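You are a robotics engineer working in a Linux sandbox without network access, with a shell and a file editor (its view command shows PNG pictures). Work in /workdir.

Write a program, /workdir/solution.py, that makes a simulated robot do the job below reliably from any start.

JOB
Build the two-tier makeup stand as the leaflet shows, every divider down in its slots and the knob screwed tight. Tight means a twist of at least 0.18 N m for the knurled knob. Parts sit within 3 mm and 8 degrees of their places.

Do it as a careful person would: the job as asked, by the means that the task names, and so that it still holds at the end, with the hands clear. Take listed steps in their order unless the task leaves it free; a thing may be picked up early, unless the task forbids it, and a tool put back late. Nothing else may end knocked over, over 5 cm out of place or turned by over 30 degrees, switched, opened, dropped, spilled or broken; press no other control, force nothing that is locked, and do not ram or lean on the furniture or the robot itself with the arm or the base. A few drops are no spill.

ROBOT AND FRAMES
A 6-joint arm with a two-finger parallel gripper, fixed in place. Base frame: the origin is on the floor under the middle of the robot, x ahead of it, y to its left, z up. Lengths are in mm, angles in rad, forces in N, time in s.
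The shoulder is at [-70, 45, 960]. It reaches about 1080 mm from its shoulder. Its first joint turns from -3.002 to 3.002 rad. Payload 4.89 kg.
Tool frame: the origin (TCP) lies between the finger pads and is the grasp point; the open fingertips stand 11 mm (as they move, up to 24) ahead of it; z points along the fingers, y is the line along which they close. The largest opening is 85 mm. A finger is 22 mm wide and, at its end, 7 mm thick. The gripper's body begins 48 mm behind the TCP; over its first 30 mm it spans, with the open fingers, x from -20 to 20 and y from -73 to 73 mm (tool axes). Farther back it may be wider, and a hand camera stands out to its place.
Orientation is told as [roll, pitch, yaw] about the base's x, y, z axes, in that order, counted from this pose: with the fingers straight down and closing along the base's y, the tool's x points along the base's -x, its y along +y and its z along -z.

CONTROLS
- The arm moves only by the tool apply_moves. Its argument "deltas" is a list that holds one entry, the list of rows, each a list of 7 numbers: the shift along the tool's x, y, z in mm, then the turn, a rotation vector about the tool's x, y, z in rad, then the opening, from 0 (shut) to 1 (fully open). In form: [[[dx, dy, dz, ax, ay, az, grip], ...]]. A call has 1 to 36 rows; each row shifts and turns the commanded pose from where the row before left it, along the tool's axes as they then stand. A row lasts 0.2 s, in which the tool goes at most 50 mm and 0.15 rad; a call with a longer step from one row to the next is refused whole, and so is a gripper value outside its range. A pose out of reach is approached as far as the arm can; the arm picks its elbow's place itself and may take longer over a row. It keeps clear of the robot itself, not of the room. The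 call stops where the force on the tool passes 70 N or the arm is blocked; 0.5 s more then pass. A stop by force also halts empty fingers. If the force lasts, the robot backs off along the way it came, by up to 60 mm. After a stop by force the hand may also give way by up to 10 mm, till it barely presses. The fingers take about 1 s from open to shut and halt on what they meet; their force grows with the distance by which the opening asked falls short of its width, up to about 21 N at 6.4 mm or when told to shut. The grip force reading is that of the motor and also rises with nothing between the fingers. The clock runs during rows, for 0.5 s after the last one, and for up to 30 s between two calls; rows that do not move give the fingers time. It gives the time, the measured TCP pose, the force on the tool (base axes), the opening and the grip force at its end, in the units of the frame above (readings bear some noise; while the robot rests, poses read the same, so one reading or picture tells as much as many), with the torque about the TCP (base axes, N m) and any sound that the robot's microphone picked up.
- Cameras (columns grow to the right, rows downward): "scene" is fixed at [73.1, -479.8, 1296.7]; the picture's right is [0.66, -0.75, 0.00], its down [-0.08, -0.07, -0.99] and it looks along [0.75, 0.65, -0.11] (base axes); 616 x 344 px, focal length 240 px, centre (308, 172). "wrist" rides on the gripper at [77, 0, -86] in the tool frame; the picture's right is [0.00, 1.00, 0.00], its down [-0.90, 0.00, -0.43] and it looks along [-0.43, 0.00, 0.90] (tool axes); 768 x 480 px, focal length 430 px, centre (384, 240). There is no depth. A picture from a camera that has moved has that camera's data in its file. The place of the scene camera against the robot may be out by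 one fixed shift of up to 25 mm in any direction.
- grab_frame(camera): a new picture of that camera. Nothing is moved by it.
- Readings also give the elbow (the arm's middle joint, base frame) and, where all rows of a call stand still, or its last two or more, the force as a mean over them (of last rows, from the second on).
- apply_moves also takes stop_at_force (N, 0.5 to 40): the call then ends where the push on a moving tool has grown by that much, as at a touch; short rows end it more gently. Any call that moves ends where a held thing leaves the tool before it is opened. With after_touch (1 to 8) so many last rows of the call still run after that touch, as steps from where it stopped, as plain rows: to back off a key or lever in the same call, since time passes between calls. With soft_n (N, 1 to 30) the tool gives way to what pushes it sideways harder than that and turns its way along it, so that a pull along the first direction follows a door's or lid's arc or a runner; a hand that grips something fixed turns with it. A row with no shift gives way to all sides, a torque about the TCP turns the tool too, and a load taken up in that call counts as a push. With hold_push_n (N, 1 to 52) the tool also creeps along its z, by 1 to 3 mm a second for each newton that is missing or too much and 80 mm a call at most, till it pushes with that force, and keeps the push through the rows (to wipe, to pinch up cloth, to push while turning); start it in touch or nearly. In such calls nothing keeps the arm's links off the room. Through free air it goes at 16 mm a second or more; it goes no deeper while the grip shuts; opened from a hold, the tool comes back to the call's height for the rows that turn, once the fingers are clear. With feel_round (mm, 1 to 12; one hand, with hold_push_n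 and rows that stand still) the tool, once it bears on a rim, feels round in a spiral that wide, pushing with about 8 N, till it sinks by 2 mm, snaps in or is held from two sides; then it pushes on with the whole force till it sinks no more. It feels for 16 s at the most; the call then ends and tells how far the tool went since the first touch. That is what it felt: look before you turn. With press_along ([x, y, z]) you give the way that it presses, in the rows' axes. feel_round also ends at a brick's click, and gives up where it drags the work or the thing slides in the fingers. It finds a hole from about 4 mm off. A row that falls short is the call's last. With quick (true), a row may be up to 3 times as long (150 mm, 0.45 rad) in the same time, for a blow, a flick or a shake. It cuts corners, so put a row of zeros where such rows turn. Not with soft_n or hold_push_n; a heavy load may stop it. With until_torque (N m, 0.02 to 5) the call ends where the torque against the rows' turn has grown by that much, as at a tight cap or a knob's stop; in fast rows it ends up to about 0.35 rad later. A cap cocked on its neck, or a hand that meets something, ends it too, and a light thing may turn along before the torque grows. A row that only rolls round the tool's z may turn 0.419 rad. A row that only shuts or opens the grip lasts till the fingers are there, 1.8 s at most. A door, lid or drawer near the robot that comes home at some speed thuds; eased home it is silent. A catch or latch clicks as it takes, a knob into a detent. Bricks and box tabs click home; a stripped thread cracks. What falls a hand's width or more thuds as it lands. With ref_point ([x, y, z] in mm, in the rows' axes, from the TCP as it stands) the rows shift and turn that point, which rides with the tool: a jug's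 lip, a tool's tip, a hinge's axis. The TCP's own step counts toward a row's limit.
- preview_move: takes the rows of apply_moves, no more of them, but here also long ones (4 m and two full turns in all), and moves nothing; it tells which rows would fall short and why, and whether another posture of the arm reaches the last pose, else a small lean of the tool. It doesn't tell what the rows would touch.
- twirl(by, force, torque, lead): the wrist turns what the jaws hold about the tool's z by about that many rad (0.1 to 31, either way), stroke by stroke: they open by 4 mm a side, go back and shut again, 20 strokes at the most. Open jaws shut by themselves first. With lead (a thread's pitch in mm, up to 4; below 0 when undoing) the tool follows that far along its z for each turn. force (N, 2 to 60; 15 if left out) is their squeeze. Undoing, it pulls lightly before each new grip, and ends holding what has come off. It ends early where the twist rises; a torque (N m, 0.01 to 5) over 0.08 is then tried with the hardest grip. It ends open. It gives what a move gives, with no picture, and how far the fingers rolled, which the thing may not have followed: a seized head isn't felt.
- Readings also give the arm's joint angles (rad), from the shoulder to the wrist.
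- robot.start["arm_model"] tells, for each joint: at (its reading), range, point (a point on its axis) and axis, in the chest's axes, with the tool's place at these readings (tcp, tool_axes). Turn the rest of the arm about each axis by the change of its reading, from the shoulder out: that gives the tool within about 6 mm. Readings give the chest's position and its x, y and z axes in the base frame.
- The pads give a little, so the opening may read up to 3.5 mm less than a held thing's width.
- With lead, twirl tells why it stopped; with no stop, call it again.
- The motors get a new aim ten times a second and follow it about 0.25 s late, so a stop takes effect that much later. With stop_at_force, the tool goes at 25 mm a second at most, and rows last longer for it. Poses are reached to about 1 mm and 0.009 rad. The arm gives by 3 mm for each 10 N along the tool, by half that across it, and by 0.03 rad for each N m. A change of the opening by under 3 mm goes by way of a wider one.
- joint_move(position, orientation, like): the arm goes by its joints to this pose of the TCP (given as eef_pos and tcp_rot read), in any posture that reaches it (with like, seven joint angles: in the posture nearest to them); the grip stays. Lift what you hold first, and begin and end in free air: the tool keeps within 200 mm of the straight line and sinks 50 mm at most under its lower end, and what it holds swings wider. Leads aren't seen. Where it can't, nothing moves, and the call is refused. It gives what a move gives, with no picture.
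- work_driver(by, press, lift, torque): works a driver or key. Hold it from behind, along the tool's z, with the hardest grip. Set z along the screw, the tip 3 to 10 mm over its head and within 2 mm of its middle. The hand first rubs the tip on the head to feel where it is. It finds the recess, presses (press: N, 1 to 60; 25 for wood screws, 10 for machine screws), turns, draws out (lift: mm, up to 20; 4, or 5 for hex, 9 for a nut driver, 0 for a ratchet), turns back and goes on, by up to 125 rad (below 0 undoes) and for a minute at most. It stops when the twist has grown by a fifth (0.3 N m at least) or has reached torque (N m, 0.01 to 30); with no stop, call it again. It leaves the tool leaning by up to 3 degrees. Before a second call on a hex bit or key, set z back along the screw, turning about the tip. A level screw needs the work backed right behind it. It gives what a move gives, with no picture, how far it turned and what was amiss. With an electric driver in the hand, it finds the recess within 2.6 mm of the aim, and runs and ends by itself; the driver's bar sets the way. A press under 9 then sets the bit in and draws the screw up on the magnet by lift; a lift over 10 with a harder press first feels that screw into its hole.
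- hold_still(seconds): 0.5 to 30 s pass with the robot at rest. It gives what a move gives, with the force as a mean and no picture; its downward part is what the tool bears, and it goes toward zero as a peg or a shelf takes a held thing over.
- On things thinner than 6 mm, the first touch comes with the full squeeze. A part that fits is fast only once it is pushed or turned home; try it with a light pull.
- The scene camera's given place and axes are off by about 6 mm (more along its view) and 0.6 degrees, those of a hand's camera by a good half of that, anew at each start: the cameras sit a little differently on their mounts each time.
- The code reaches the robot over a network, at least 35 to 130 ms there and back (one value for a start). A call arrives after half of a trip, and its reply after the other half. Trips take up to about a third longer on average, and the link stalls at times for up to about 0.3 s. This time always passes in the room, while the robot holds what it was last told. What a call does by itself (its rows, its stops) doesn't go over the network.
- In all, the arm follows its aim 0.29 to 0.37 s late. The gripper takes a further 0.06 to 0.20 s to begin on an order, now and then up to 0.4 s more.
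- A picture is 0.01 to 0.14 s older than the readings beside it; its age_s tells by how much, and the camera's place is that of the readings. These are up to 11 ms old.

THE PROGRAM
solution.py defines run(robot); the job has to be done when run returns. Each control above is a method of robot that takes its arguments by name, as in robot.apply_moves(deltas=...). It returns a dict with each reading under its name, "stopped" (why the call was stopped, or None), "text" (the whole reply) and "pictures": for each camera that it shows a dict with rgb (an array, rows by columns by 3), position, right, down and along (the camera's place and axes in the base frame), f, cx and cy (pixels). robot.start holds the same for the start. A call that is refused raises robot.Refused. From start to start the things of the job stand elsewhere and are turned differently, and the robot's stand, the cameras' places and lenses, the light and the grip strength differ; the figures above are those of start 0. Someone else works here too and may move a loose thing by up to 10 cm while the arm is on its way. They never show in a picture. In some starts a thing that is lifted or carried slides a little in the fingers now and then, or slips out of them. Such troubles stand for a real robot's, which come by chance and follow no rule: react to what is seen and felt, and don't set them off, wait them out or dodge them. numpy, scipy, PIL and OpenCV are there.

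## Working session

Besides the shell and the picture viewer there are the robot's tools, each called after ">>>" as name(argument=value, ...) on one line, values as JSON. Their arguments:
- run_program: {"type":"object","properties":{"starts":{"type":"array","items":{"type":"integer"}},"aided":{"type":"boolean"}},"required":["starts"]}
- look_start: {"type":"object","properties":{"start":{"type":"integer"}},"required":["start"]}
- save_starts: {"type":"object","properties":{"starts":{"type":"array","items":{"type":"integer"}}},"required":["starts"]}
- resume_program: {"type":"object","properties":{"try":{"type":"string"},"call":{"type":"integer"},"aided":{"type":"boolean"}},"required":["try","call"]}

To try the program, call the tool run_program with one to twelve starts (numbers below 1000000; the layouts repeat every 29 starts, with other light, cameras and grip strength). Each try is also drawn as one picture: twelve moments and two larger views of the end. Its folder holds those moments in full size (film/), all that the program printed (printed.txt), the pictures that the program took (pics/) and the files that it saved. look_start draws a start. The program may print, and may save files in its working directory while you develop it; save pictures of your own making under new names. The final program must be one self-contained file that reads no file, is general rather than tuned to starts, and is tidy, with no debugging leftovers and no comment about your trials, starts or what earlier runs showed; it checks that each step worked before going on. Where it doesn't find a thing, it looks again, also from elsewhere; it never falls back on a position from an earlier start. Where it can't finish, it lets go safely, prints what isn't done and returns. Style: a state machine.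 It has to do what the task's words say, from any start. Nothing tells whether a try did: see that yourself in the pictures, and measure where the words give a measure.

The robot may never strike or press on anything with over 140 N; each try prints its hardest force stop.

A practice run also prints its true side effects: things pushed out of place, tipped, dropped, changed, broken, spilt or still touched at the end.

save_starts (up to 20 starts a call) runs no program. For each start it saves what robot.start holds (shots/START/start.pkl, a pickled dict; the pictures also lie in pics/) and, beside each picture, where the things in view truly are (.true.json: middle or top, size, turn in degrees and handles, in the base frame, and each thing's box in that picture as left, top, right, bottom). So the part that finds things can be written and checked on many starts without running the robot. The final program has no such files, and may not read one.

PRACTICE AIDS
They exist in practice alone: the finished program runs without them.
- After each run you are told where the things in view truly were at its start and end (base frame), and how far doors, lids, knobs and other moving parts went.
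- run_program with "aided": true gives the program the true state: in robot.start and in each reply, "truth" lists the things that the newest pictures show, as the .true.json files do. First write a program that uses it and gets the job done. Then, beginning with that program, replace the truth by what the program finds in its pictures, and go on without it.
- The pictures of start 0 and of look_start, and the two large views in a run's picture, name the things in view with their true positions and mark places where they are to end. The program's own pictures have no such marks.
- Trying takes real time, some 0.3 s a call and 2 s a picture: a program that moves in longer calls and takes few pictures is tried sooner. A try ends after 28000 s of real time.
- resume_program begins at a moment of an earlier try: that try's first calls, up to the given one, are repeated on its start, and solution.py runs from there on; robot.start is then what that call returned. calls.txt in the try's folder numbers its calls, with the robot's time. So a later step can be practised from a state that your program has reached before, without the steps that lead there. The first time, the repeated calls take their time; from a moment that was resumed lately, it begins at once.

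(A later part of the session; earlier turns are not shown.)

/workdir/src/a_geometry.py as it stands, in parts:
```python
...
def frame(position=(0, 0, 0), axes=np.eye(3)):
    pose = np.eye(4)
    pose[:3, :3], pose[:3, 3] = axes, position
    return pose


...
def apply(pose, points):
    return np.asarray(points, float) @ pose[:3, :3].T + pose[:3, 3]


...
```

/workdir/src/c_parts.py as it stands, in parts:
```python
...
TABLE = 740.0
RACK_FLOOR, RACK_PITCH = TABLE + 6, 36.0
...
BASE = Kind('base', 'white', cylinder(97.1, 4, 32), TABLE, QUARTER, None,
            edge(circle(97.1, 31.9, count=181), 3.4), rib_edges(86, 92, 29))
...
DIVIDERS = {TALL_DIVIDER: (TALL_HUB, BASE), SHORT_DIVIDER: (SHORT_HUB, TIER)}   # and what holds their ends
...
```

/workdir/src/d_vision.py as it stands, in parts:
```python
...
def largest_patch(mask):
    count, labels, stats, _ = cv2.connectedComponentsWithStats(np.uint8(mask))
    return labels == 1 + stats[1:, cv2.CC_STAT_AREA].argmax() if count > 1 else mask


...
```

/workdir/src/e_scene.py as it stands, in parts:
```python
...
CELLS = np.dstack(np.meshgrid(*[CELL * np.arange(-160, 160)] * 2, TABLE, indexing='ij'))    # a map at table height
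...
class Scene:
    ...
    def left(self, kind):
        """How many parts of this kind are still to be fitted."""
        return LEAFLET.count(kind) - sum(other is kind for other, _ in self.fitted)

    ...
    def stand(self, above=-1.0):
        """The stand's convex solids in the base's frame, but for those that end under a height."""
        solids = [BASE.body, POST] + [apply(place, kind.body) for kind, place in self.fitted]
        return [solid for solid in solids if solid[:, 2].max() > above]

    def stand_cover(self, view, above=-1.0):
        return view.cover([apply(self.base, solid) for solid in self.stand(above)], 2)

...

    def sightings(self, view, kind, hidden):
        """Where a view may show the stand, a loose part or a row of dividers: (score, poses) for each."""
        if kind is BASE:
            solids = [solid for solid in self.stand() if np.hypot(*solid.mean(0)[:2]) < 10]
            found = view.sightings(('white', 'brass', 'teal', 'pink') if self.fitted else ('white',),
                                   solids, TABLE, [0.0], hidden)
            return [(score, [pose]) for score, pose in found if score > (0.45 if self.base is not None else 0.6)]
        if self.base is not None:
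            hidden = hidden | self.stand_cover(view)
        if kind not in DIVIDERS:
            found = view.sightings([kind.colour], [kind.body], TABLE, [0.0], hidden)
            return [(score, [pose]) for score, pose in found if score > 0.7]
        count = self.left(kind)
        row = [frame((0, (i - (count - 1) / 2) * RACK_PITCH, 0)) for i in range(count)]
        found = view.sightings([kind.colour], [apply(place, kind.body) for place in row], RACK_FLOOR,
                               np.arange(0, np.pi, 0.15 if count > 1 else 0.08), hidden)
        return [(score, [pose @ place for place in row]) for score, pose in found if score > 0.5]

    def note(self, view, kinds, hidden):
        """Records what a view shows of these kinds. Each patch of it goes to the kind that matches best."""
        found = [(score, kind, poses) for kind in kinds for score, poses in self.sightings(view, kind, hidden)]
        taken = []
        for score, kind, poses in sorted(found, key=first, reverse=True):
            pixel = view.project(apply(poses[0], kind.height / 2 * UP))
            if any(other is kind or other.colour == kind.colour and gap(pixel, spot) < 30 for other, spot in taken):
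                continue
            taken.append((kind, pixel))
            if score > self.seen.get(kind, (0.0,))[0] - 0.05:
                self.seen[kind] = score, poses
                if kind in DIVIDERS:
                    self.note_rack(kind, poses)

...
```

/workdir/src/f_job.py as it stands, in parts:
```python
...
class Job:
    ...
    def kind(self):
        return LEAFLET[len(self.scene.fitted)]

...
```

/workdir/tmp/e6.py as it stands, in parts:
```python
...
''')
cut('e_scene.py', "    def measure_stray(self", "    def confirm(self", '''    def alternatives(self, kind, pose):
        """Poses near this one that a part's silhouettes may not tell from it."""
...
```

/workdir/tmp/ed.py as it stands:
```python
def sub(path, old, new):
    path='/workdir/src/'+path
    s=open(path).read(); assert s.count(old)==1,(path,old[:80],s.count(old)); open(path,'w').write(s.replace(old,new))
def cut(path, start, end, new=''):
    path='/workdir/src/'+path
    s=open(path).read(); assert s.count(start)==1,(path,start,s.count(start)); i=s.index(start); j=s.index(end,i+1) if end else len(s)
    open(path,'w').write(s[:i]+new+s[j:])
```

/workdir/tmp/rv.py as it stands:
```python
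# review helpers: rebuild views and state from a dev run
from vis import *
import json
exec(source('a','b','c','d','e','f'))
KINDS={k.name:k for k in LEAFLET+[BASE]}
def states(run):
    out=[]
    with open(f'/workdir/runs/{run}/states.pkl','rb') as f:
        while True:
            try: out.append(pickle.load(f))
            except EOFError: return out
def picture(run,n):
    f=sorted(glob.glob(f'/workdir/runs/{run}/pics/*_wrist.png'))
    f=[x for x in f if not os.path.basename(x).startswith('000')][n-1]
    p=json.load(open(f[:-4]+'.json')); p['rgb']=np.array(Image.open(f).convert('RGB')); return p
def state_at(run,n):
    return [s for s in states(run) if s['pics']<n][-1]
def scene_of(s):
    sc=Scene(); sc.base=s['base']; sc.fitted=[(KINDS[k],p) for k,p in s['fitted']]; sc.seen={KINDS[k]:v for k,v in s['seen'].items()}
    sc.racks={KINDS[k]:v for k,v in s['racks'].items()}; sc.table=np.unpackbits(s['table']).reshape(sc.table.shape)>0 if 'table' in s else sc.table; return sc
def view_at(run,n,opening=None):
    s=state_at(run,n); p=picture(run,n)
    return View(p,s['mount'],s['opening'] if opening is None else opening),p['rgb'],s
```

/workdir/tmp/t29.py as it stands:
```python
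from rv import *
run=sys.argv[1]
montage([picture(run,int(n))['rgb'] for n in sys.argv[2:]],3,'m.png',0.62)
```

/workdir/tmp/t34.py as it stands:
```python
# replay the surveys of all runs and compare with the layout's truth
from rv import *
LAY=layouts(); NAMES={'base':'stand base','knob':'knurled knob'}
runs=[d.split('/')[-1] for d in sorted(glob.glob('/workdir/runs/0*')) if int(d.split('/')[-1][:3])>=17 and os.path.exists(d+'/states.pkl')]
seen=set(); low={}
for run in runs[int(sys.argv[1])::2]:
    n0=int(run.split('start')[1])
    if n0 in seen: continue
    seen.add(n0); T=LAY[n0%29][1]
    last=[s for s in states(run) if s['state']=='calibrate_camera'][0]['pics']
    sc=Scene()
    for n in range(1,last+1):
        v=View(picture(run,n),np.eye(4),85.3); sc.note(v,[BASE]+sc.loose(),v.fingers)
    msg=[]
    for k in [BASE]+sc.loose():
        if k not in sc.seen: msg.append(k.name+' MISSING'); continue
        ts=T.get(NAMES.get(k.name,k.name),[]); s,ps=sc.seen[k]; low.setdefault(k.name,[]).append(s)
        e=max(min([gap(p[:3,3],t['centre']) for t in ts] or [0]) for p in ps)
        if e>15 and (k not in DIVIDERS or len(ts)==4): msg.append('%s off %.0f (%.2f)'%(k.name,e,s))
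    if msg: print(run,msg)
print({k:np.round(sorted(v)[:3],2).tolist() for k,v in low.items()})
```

```bash
cd /workdir/tmp; grep -E "see base|CALIB|SURVEY|mount" ../runs/019_start6/log.txt | head -24 | cut -c1-190; python3 t29.py 019_start6 1 2 3 4 5 6
```

```text
   0.0 #0 p0 SURVEY tall hub w85.3  F [-0.2  0.4 -0.7]
   2.8       p1 see base [('0.75', '[569.8 619.5 740.0 y0.0]', 'err(5.8 3.5 0.0 y-42.0 t0)'), ('0.68', '[563.4 620.2 740.0 y0.0]', 'err(-0.6 4.2 0.0 y-42.0 t0)')]
   6.3       p2 see base [('0.73', '[566.2 621.5 740.0 y0.0]', 'err(2.2 5.5 0.0 y-42.0 t0)')]
  15.7       p4 see base [('0.68', '[-45.5 540.4 740.0 y0.0]', 'err(-609.5 -75.6 0.0 y-42.0 t0)')]
  15.7 #8 p4 CALIBRATE_CAMERA tall hub w85.3  F [-0.3  0.7 -0.3]
  20.8       p5 see base [('0.67', '[3.9 426.5 740.0 y0.0]', 'err(-560.1 -189.5 0.0 y-42.0 t0)')]
  20.8 #10 p5 CALIBRATE_CAMERA tall hub w85.3  F [ 0.1 -0.1  0.3]
  22.0       p6 see base [('0.67', '[2.9 424.4 740.0 y0.0]', 'err(-561.1 -191.6 0.0 y-42.0 t0)')]
  25.1 #14 p7 SURVEY tall hub w85.3  F [0.3 0.5 0.3]
  29.6       p8 see base [('0.74', '[-207.8 530.4 740.0 y0.0]', 'err(-771.8 -85.6 0.0 y-42.0 t0)')]
  32.4       p9 see base [('0.67', '[-44.2 540.2 740.0 y0.0]', 'err(-608.2 -75.8 0.0 y-42.0 t0)')]
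  35.7       p10 see base [('0.75', '[569.4 619.9 740.0 y0.0]', 'err(5.4 3.9 0.0 y-42.0 t0)'), ('0.69', '[563.4 619.1 740.0 y0.0]', 'err(-0.6 3.1 0.0 y-42.0 t0)')]
  39.5       p11 see base [('0.73', '[566.7 621.7 740.0 y0.0]', 'err(2.7 5.7 0.0 y-42.0 t0)')]
  43.5 #24 p12 CALIBRATE_CAMERA tall hub w85.3  F [-0.8 -0.2 -0.3]
  48.8       p13 see base [('0.67', '[354.9 369.6 740.0 y0.0]', 'err(-209.1 -246.4 0.0 y-42.0 t0)'), ('0.90', '[563.2 622.7 740.0 y0.0]', 'err(-0.8 6.7 0.0 y-42.0 t0)')]
  52.2       p14 see base [('0.83', '[562.0 617.1 740.0 y0.0]', 'err(-2.0 1.1 0.0 y-42.0 t0)')]
  56.9       p15 see base [('0.94', '[563.9 621.5 740.0 y0.0]', 'err(-0.1 5.5 0.0 y-42.0 t0)')]
  60.9       p16 see base [('0.87', '[564.2 611.3 740.0 y0.0]', 'err(0.2 -4.7 0.0 y-42.0 t0)')]
  64.4       p17 see base [('0.96', '[564.1 615.0 740.0 y0.0]', 'err(0.1 -1.0 0.0 y-42.0 t0)')]
  69.5       p18 see base [('0.96', '[564.8 616.9 740.0 y0.0]', 'err(0.8 0.9 0.0 y-42.0 t0)')]
  69.5    mount [ 0.71 -2.14  5.25] [ 0.9  -0.76 -0.29] share 0.90
```

View /workdir/tmp/m.png

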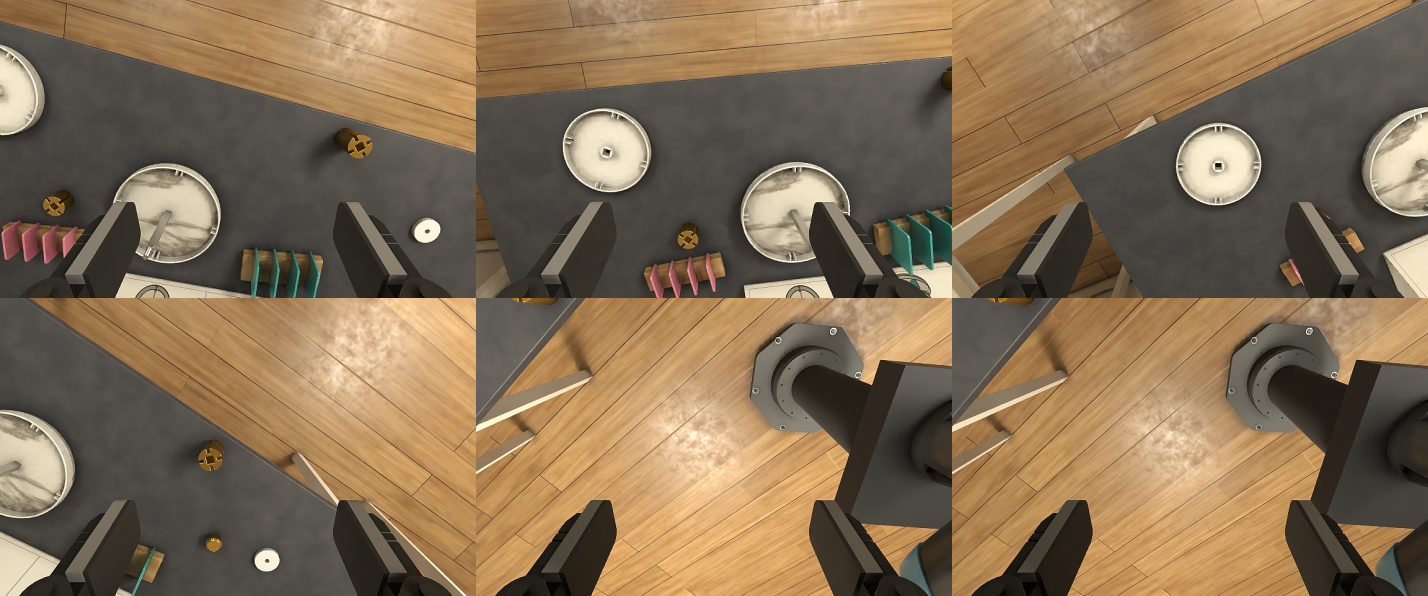

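```bash
cd /workdir/tmp; python3 - <<'EOF'
from ed import *
cut('e_scene.py', "    def sightings(self, view, kind, hidden):", "    def note(self", '''    def sightings(self, view, kind, hidden):
        """Where a view may show the stand, a loose part or a row of dividers on the table: (score, poses) for each."""
        colours, solids, row, z, yaws, least = [kind.colour], [kind.body], [np.eye(4)], TABLE, [0.0], 0.7
        if kind is BASE:
            colours += ['brass', 'teal', 'pink'] if self.fitted else []
            solids = [solid for solid in self.stand() if np.hypot(*solid.mean(0)[:2]) < 10]
            least = 0.6 if self.base is None else 0.45
        elif self.base is not None:
            hidden = hidden | self.stand_cover(view)
        if kind in DIVIDERS:
            row = [frame((0, (i - (self.left(kind) - 1) / 2) * RACK_PITCH, 0)) for i in range(self.left(kind))]
            solids = [apply(place, kind.body) for place in row]
            z, yaws, least = RACK_FLOOR, np.arange(0, np.pi, 0.15 if len(row) > 1 else 0.08), 0.45
        outline = cv2.convexHull(np.float32(CELLS[largest_patch(self.table)][:, :2]))
        return [(score, [pose @ place for place in row])
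                for score, pose in view.sightings(colours, solids, z, yaws, hidden)
                if score > least and outline is not None and cv2.pointPolygonTest(outline, pose[:2, 3], True) > -10]

''')
EOF
sed -i 's/sc.note(v,\[BASE\]/sc.note_table(v); sc.note(v,[BASE]/' t34.py; python3 t34.py 0 > o0.txt & python3 t34.py 1 > o1.txt; wait; cat o0.txt o1.txt; python3 -c "
import cv2,numpy as np
print(cv2.convexHull(np.zeros((0,2),np.float32)))"
```

```text
018_start20 ['tall hub MISSING']
019_start24 ['tall divider off 32 (0.65)']
022_start27 ['short divider off 41 (0.63)']
{'base': [0.73, 0.79, 0.81], 'tall hub': [0.92, 0.93, 0.93], 'tall divider': [0.53, 0.56, 0.58], 'upper tier': [0.86, 0.9, 0.95], 'short hub': [0.91, 0.93, 0.93], 'short divider': [0.61, 0.63, 0.65], 'top disc': [0.87, 0.9, 0.91], 'knob': [0.9, 0.95, 0.96]}
019_start4 ['short divider off 37 (0.63)']
{'base': [0.76, 0.8, 0.87], 'tall hub': [0.91, 0.91, 0.92], 'tall divider': [0.5, 0.57, 0.59], 'upper tier': [0.9, 0.95, 0.96], 'short hub': [0.9, 0.91, 0.92], 'short divider': [0.63, 0.65, 0.68], 'top disc': [0.73, 0.93, 0.93], 'knob': [0.92, 0.95, 0.96]}
None
```

```bash
cd /workdir && wc -l src/*.py && cat mk.sh mkchaos.sh && cat src/a_geometry.py src/b_arm.py src/c_parts.py
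```

```text
   95 src/a_geometry.py
  202 src/b_arm.py
  138 src/c_parts.py
  347 src/d_vision.py
  420 src/e_scene.py
  487 src/f_job.py
   88 src/z_dev.py
   26 src/zz_chaos.py
   39 src/zz_test.py
 1842 total
#!/bin/sh
# dev build; "sh mk.sh final" leaves the wrapper out
cd /workdir
if [ "$1" = final ]; then cat src/[a-f]_*.py > solution.py; else cat src/[a-f]_*.py src/z_dev.py > solution.py; fi
python3 -m py_compile solution.py && rm -rf __pycache__ && wc -l solution.py
#!/bin/sh
# sh mkchaos.sh 0.3 "(0.0, 1.0)" seed
cd /workdir
cat src/[a-f]_*.py src/z_dev.py > solution.py; sed "s/CHANCE_HERE/$1/; s/SHARE_HERE/$2/; s/SEED_HERE/$3/" src/zz_chaos.py >> solution.py
python3 -m py_compile solution.py && rm -rf __pycache__ && wc -l solution.py
"""Builds the two-tier makeup stand of the leaflet and screws its knob tight.

The program is a state machine (class Job). It finds every part with the wrist
camera, which it first calibrates on the rim of the stand's base, and fits the
parts in the leaflet's order. Lengths are in mm, angles in rad, forces in N.
A pose is a 4 x 4 matrix in the robot's base frame.
"""
import itertools
from collections import Counter
from dataclasses import dataclass

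import cv2
import numpy as np
from scipy.ndimage import gaussian_filter1d
from scipy.optimize import minimize
from scipy.spatial import cKDTree
from scipy.spatial.transform import Rotation

# ------------------------------------------------------------------ geometry

UP = np.array([0.0, 0.0, 1.0])
QUARTER = np.pi / 2
FINGERS_DOWN = np.diag([-1.0, 1.0, -1.0])


def frame(position=(0, 0, 0), axes=np.eye(3)):
    pose = np.eye(4)
    pose[:3, :3], pose[:3, 3] = axes, position
    return pose


def turn(vector):
    return Rotation.from_rotvec(vector).as_matrix()


def turn_between(start, goal):
    """The rotation vector, in the axes of start, that leads to goal."""
    return Rotation.from_matrix(start[:3, :3].T @ goal[:3, :3]).as_rotvec()


def upright(position, yaw=0.0):
    return frame(position, turn(yaw * UP))


def spun(pose, angle):
    """The pose, turned about its own z axis."""
    return pose @ upright((0, 0, 0), angle)


def shifted(pose, shift):
    return frame(pose[:3, 3] + shift, pose[:3, :3])


def turned(pose, vector, about):
    rotation = turn(vector)
    return frame(about + rotation @ (pose[:3, 3] - about), rotation @ pose[:3, :3])


def apply(pose, points):
    return np.asarray(points, float) @ pose[:3, :3].T + pose[:3, 3]


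def inverse(pose):
    return frame(-pose[:3, :3].T @ pose[:3, 3], pose[:3, :3].T)


def unit(vector):
    return vector / np.linalg.norm(vector)


def direction(angle):
    return np.array([np.cos(angle), np.sin(angle), 0.0])


def wrap(angle, period=2 * np.pi):
    return (angle + period / 2) % period - period / 2


def yaw_of(pose):
    return np.arctan2(pose[1, 0], pose[0, 0])


def gap(first, second):
    """The level distance between two points."""
    return np.hypot(first[0] - second[0], first[1] - second[1])


def attitude(heading, lean=0.0, roll=0.0):
    """Tool axes: the camera faces the heading, and the fingers lean toward it."""
    return Rotation.from_euler('xyz', [roll, -lean, heading]).as_matrix() @ FINGERS_DOWN


def heading_lean_roll(pose):
    roll, pitch, yaw = Rotation.from_matrix(pose[:3, :3] @ FINGERS_DOWN).as_euler('xyz')
    return yaw, -pitch, roll


# ----------------------------------------------------------------------- arm

FULL_OPENING = 85.0
CAMERA = frame([77.0, 0.0, -86.7], turn([0, -0.445, 0]) @ turn(QUARTER * UP))
ARM_LENGTH, WRIST_SIDE, WRIST_LINK, HAND_LENGTH = 817.0, 134.0, 100.0, 242.0
WRIST_RADIUS = 62.0
WRIST_RANGE = 2.9
MOST_ROWS = 36
TOUCH, BEARING = 6.0, 2.0   # the forces that stop a move, and that show the tool to rest on something
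FAST = 4.0                  # a pull that no loose part withstands
GIVE = 0.45                 # mm for each N that the tool pushes down


def fingertip(opening):
    """How far the fingertips stand ahead of the TCP."""
    return np.sqrt(57.5 ** 2 - (opening / 2 - 5.6) ** 2) - 33.0


class Arm:
    """Moves the tool to absolute poses by keeping track of the commanded pose (aim)."""

    def __init__(self, robot):
        self.robot = robot
        self.reading = robot.start
        self.aim = self.pose
        self.grip = FULL_OPENING
        first_joint = robot.start['arm_model']['point'][0]
        self.shoulder = np.add(robot.start['chest position'], first_joint)

    @property
    def pose(self):
        roll, pitch, yaw = self.reading['tcp_rot']
        return frame(self.reading['eef_pos'], attitude(yaw, -pitch, roll))

    @property
    def opening(self):
        return self.reading['opening']

    @property
    def force(self):
        return np.array(self.reading.get('mean force', self.reading['ft_force']))

    def bearing(self, point):
        return np.arctan2(point[1] - self.shoulder[1], point[0] - self.shoulder[0])

    def around(self, bearing, radius, z):
        return self.shoulder * [1, 1, 0] + radius * direction(bearing) + z * UP

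    def wrist_joints(self, pose):
        """Where the wrist's three joints are at a pose, from the hand to the forearm."""
        along = pose[:3, 2]
        wrist = pose[:3, 3] - HAND_LENGTH * along
        radius = max(gap(wrist, self.shoulder), WRIST_SIDE + 1)
        side = direction(self.bearing(wrist) - np.arcsin(WRIST_SIDE / radius) + QUARTER)
        return np.cumsum([wrist, -WRIST_LINK * unit(np.cross(along, side)), -WRIST_SIDE * side], 0)

    def posture(self, pose):
        """The reach that is left at a pose, and the last joint's angle there."""
        wrist, middle, forearm_end = self.wrist_joints(pose)
        link = wrist - middle
        twist = np.arctan2(link @ pose[:3, 1], np.cross(link, pose[:3, 2]) @ pose[:3, 1])
        return ARM_LENGTH - np.linalg.norm(forearm_end - self.shoulder), twist

    def reaches(self, pose, margin=8.0):
        spare, twist = self.posture(pose)
        return spare > margin and abs(twist) < WRIST_RANGE

    def within_reach(self, pose):
        """The pose, drawn toward the robot as far as it has to be."""
        for _ in range(100):
            if self.posture(pose)[0] > 4:
                break
            pose = shifted(pose, -5 * direction(self.bearing(pose[:3, 3])))
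        return pose

    def viewpoint(self, target, distance, heading=0.0, lean=0.0, aside=0.0):
        """A pose within reach for a look at the target. The heading counts from the target's bearing."""
        bearing = self.bearing(target)
        axes = attitude(bearing + heading, lean)
        pose = frame(target + axes @ ([0, aside, 0] - apply(CAMERA, distance * UP)), axes)
        for _ in range(12):
            if self.posture(pose)[0] > 10:
                break
            pose = turned(pose, -0.05 * direction(bearing + QUARTER), target)
        return self.within_reach(pose)

    def correct(self, pose):
        """Draws the aim toward a measured pose. The arm moves in small steps, so a small difference counts in part."""
        shift, rotation = (pose - self.aim)[:3, 3], turn_between(self.aim, pose)
        if np.linalg.norm(shift) < 2 and np.linalg.norm(rotation) < 0.015:
            pose = frame(self.aim[:3, 3] + 0.4 * shift, self.aim[:3, :3] @ turn(0.2 * rotation))
        self.aim = pose

    def follow(self, path, rest=0, guard=None):
        """Runs one row to each pose of the path, then rows of rest; tells whether it got to the end.

        guard stops the move at that rise of the force.
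        """
        path = [self.aim] + list(path)
        path += path[-1:] * rest
        options = {'stop_at_force': guard} if guard else {}
        for start in range(0, len(path) - 1, MOST_ROWS):
            part = path[start:start + MOST_ROWS + 1]
            rows = [[*apply(inverse(a), b[:3, 3]), *turn_between(a, b), self.grip / FULL_OPENING]
                    for a, b in zip(part, part[1:])]
            self.reading = self.robot.apply_moves(deltas=[np.array(rows).tolist()], **options)
            if self.reading['stopped'] or np.linalg.norm(self.pose[:3, 3] - part[-1][:3, 3]) > 20:
                self.aim = self.stopping_place(part)
                return False
        self.aim = path[-1]
        return True

    def stopping_place(self, path):
        """The commanded pose after a move that ended early."""
        here = self.pose[:3, 3]
        start, way = path[0][:3, 3], path[-1][:3, 3] - path[0][:3, 3]
        on_line = start + way * ((here - start) @ way) / max(way @ way, 1e-9)
        straight = np.linalg.norm(turn_between(path[0], path[-1])) < 0.03
        if straight and np.linalg.norm(on_line - here) < 3:
            return frame(on_line, path[-1][:3, :3])
        return self.pose

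    def line(self, goal, step=30.0, **options):
        """Moves straight to the goal, by at most step in a row."""
        way, rotation = goal[:3, 3] - self.aim[:3, 3], turn_between(self.aim, goal)
        count = int(np.ceil(max(1, np.linalg.norm(way) / step, np.linalg.norm(rotation) / 0.13)))
        shares = np.arange(1, count + 1) / count
        return self.follow([frame(self.aim[:3, 3] + s * way, self.aim[:3, :3] @ turn(s * rotation))
                            for s in shares], **options)

    def rise(self, height, step=30.0, **options):
        return self.line(shifted(self.aim, height * UP), step, **options)

    def feel(self, depth):
        """Lowers the tool by depth in short steps, giving way sideways; tells whether nothing bore it up."""
        count = int(np.ceil(depth / 1.5))
        for _ in range(count):
            give = np.clip(0.1 * self.force, -0.4, 0.4) * [1, 1, 0]
            self.line(shifted(self.aim, give - depth / count * UP), rest=3)
            if self.force[2] > BEARING:
                return False
        return True

    def sink(self, depth, step=4.0):
        """Lowers the tool by depth, past whatever only brushes it; tells whether it got there."""
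        floor = self.aim[2, 3] - depth
        for _ in range(10):
            if self.aim[2, 3] < floor + 0.1 or self.rise(floor - self.aim[2, 3], step, guard=TOUCH):
                return True
            if not self.feel(min(self.aim[2, 3] - floor, 4.5)):
                break
        return False

    def ease(self):
        """Takes the push off what the tool bears on."""
        self.rise(GIVE * max(self.force[2], 0.0))

    def tug(self):
        """Pulls lightly upward; tells whether what the tool holds is fast."""
        for _ in range(7):
            self.rise(1.2, rest=3)
            if self.force[2] < -FAST:
                self.rise(GIVE * (self.force[2] + 1))
                return True
        return False

    def travel(self, goal, height):
        """Goes round the robot to the goal, with the TCP at least at this height on the way."""
        def polar(pose):
            position = pose[:3, 3]
            heading, lean, roll = heading_lean_roll(pose)
            bearing, twist = self.bearing(position), self.posture(pose)[1]
            ahead = wrap(heading - bearing + twist) - twist
            return np.array([bearing, gap(position, self.shoulder), position[2], ahead, lean, roll])

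        def placed(bearing, radius, z, ahead, lean, roll):
            return self.within_reach(frame(self.around(bearing, radius, z), attitude(bearing + ahead, lean, roll)))

        stops = np.array([polar(self.aim)] * 2 + [polar(goal)] * 2)
        stops[1:3, 2] = np.maximum(stops[1:3, 2], height)
        path = []
        for a, b in zip(stops, stops[1:]):
            change = np.abs(b - a)
            length = np.linalg.norm([change[0] * max(a[1], b[1]), change[1], change[2]])
            angle = np.linalg.norm([b[0] + b[3] - a[0] - a[3], change[4], change[5]])
            count = int(np.ceil(max(length / 32, angle / 0.12) - 1e-6))
            path += [placed(*(a + (b - a) * (i + 1) / count)) for i in range(count)]
            path += path[-1:] * (count > 0)
        return self.follow(path or [goal])

    def open(self, opening):
        """Sets the opening (0 shuts the grip) and waits for the fingers."""
        self.grip = opening
        self.follow([self.aim])

    def twirl(self, **options):
        """Turns what is between the fingers stroke by stroke; gives the reason why it stopped."""
        self.reading = self.robot.twirl(**options)
        self.aim, self.grip = self.pose, self.opening
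        return self.reading['stopped'] or ''


# --------------------------------------------------------------------- parts
# A part's own frame has its origin in the middle of its underside.

TABLE = 740.0
RACK_FLOOR, RACK_PITCH = TABLE + 6, 36.0
FLOORS = np.array([TABLE, TABLE + 16, TABLE + 82])  # on which a part may lie: the table and the two trays
POST_TOP, STUD_TOP = TABLE + 125, TABLE + 142
SLOT_END = 11.0     # from the stand's axis to a divider's inner end


def circle(radius, z, first=0.0, last=2 * np.pi, count=49):
    angles = np.linspace(first, last, count)
    return np.c_[radius * np.cos(angles), radius * np.sin(angles), np.full(count, z)]


def cylinder(radius, bottom, top):
    return np.r_[circle(radius, bottom)[1:], circle(radius, top)[1:]]


def box(xs, ys, zs):
    return np.array(list(itertools.product(xs, ys, zs)), float)


def plate(length, height, thickness=4.0, corner=3.0):
    """A standing plate with rounded corners."""
    x, z = circle(corner, 0, 0.01, 2 * np.pi - 0.01, 24)[:, :2].T
    x, z = x + np.sign(x) * (length / 2 - corner), z + np.sign(z) * (height / 2 - corner)
    return np.array([[a, y, b + height / 2] for a, b in zip(x, z) for y in (-thickness / 2, thickness / 2)])


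def edge(line, spacing):
    """Cuts a line into short pieces. Seen from above, an edge has its brighter side on the left."""
    line = np.asarray(line, float)
    along = np.r_[0, np.cumsum(np.linalg.norm(np.diff(line, axis=0), axis=1))]
    stops = np.linspace(0, along[-1], max(int(along[-1] / spacing), 1) + 1)
    points = np.array([np.interp(stops, along, line[:, i]) for i in range(3)]).T
    return np.stack([points[:-1], points[1:]], 1)


def fourfold(*edges):
    return np.concatenate([apply(upright((0, 0, 0), k * QUARTER), e) for k in range(4) for e in edges])


def rib_edges(first, last, z):
    return fourfold(*[edge([(a, y, z), (b, y, z)], 1.0) for a, b, y in (
        (first, last, 2.6), (last, first, 6.1), (last, first, -2.6), (first, last, -6.1))])


def hub_edges(z):
    return fourfold(edge(circle(19, z, 0.2, QUARTER - 0.2), 1.5),
                    edge([(6.3, 5, z), (6.3, -5, z)], 1.5),
                    edge([(12, 2.35, z), (18, 2.35, z)], 1.5),
                    edge([(18, -2.35, z), (12, -2.35, z)], 1.5))


def leaning(pose):
    """The poses in which a divider may stand in a slot of its rack, which has some play."""
    return [pose @ turned(np.eye(4), [lean, 0, 0], 10 * UP) for lean in (0, 0.12, -0.12)]


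@dataclass
class Grip:
    """How a part is taken."""
    width: float            # between the fingers
    opening: float          # on the way to it
    low: float              # the height on the part of the fingertips
    high: float             # the height of the top of what they hold
    angle: float = 0.0      # from the part's x axis to the hand's heading


@dataclass(eq=False)
class Kind:
    """What all parts of one sort have in common."""
    name: str
    colour: str
    body: np.ndarray            # the corners of its convex hull
    seat: float                 # the height of its underside in the finished stand
    period: float = 0.0         # the turn after which it looks the same (0: round)
    grip: Grip = None
    rim: np.ndarray = None      # edges on its top that stand for its outline
    marks: np.ndarray = None    # further edges on its top
    reversible: bool = True     # whether it is the same upside down

    @property
    def radius(self):
        return self.body[:, 0].max()

    @property
    def height(self):
        return self.body[:, 2].max()

    @property
    def middle(self):
        return self.height / 2 * UP

    def heights(self, pose):
        return apply(pose, self.body)[:, 2]

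    def turns(self):
        """The turns about its axis that change nothing; of a round part, a choice of them."""
        return np.arange(0, 6.28, self.period or np.pi / 8)

    def resting(self, place, axes):
        """The pose with these axes in which the part rests on a floor, with its middle over this place on it."""
        return frame(place - (axes @ self.middle) * [1, 1, 0] - (self.body @ axes[2]).min() * UP, axes)

    def plainest(self, pose):
        """The pose of the same outline in which the part's top is highest and a round part's x axis is level."""
        if self.reversible and pose[2, 2] < 0:
            pose = pose @ turned(np.eye(4), [np.pi, 0, 0], self.middle)
        return pose if self in DIVIDERS else spun(pose, np.arctan2(-pose[2, 0], pose[2, 1]))

    def disorder(self, up):
        """How far the part is from standing upright (0), when this direction of its own points up."""
        return 1 - (abs(up[2]) if self.reversible else up[2]) + 0.3 * abs(up[1]) * (self in DIVIDERS)


BASE = Kind('base', 'white', cylinder(97.1, 4, 32), TABLE, QUARTER, None,
            edge(circle(97.1, 31.9, count=181), 3.4), rib_edges(86, 92, 29))
TIER = Kind('upper tier', 'white', cylinder(75.1, 0, 18), TABLE + 78, QUARTER, Grip(21, 42, 5.3, 16),
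            edge(circle(75.1, 17.9, count=181), 2.7), rib_edges(64, 70, 15), reversible=False)
TALL_HUB = Kind('tall hub', 'brass', cylinder(19, 0, 62), TABLE + 16, QUARTER,
                Grip(38, 58, 43, 62, QUARTER / 2), marks=hub_edges(62))
SHORT_HUB = Kind('short hub', 'brass', cylinder(19, 0, 30), TABLE + 94, QUARTER,
                 Grip(38, 58, 8, 30, QUARTER / 2), marks=hub_edges(30))
TALL_DIVIDER = Kind('tall divider', 'teal', plate(82, 60), TABLE + 16, np.pi, Grip(4, 22, 39, 60))
SHORT_DIVIDER = Kind('short divider', 'pink', plate(60, 40), TABLE + 82, np.pi, Grip(4, 22, 18, 40))
DISC = Kind('top disc', 'white', np.r_[cylinder(25, 1, 8), cylinder(24, 0, 9)], TABLE + 124,
            grip=Grip(50, 70, 0.4, 9))
KNOB = Kind('knob', 'brass', np.r_[cylinder(15, 8, 22), cylinder(12.3, 8, 25), cylinder(9, 0, 8)], TABLE + 133,
            grip=Grip(30, 50, 5, 22), reversible=False)

POST = np.r_[box((-6, 6), (-6, 6), (16, 121)), box((-3.5, 3.5), (-3.5, 3.5), (121, 142))]
RACKS = {TALL_DIVIDER: box((-30, 30), (-78, 78), (-6, 12)), SHORT_DIVIDER: box((-22, 22), (-78, 78), (-6, 12))}
DIVIDERS = {TALL_DIVIDER: (TALL_HUB, BASE), SHORT_DIVIDER: (SHORT_HUB, TIER)}   # and what holds their ends
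LEAFLET = [TALL_HUB, *[TALL_DIVIDER] * 4, TIER, SHORT_HUB, *[SHORT_DIVIDER] * 4, DISC, KNOB]
```

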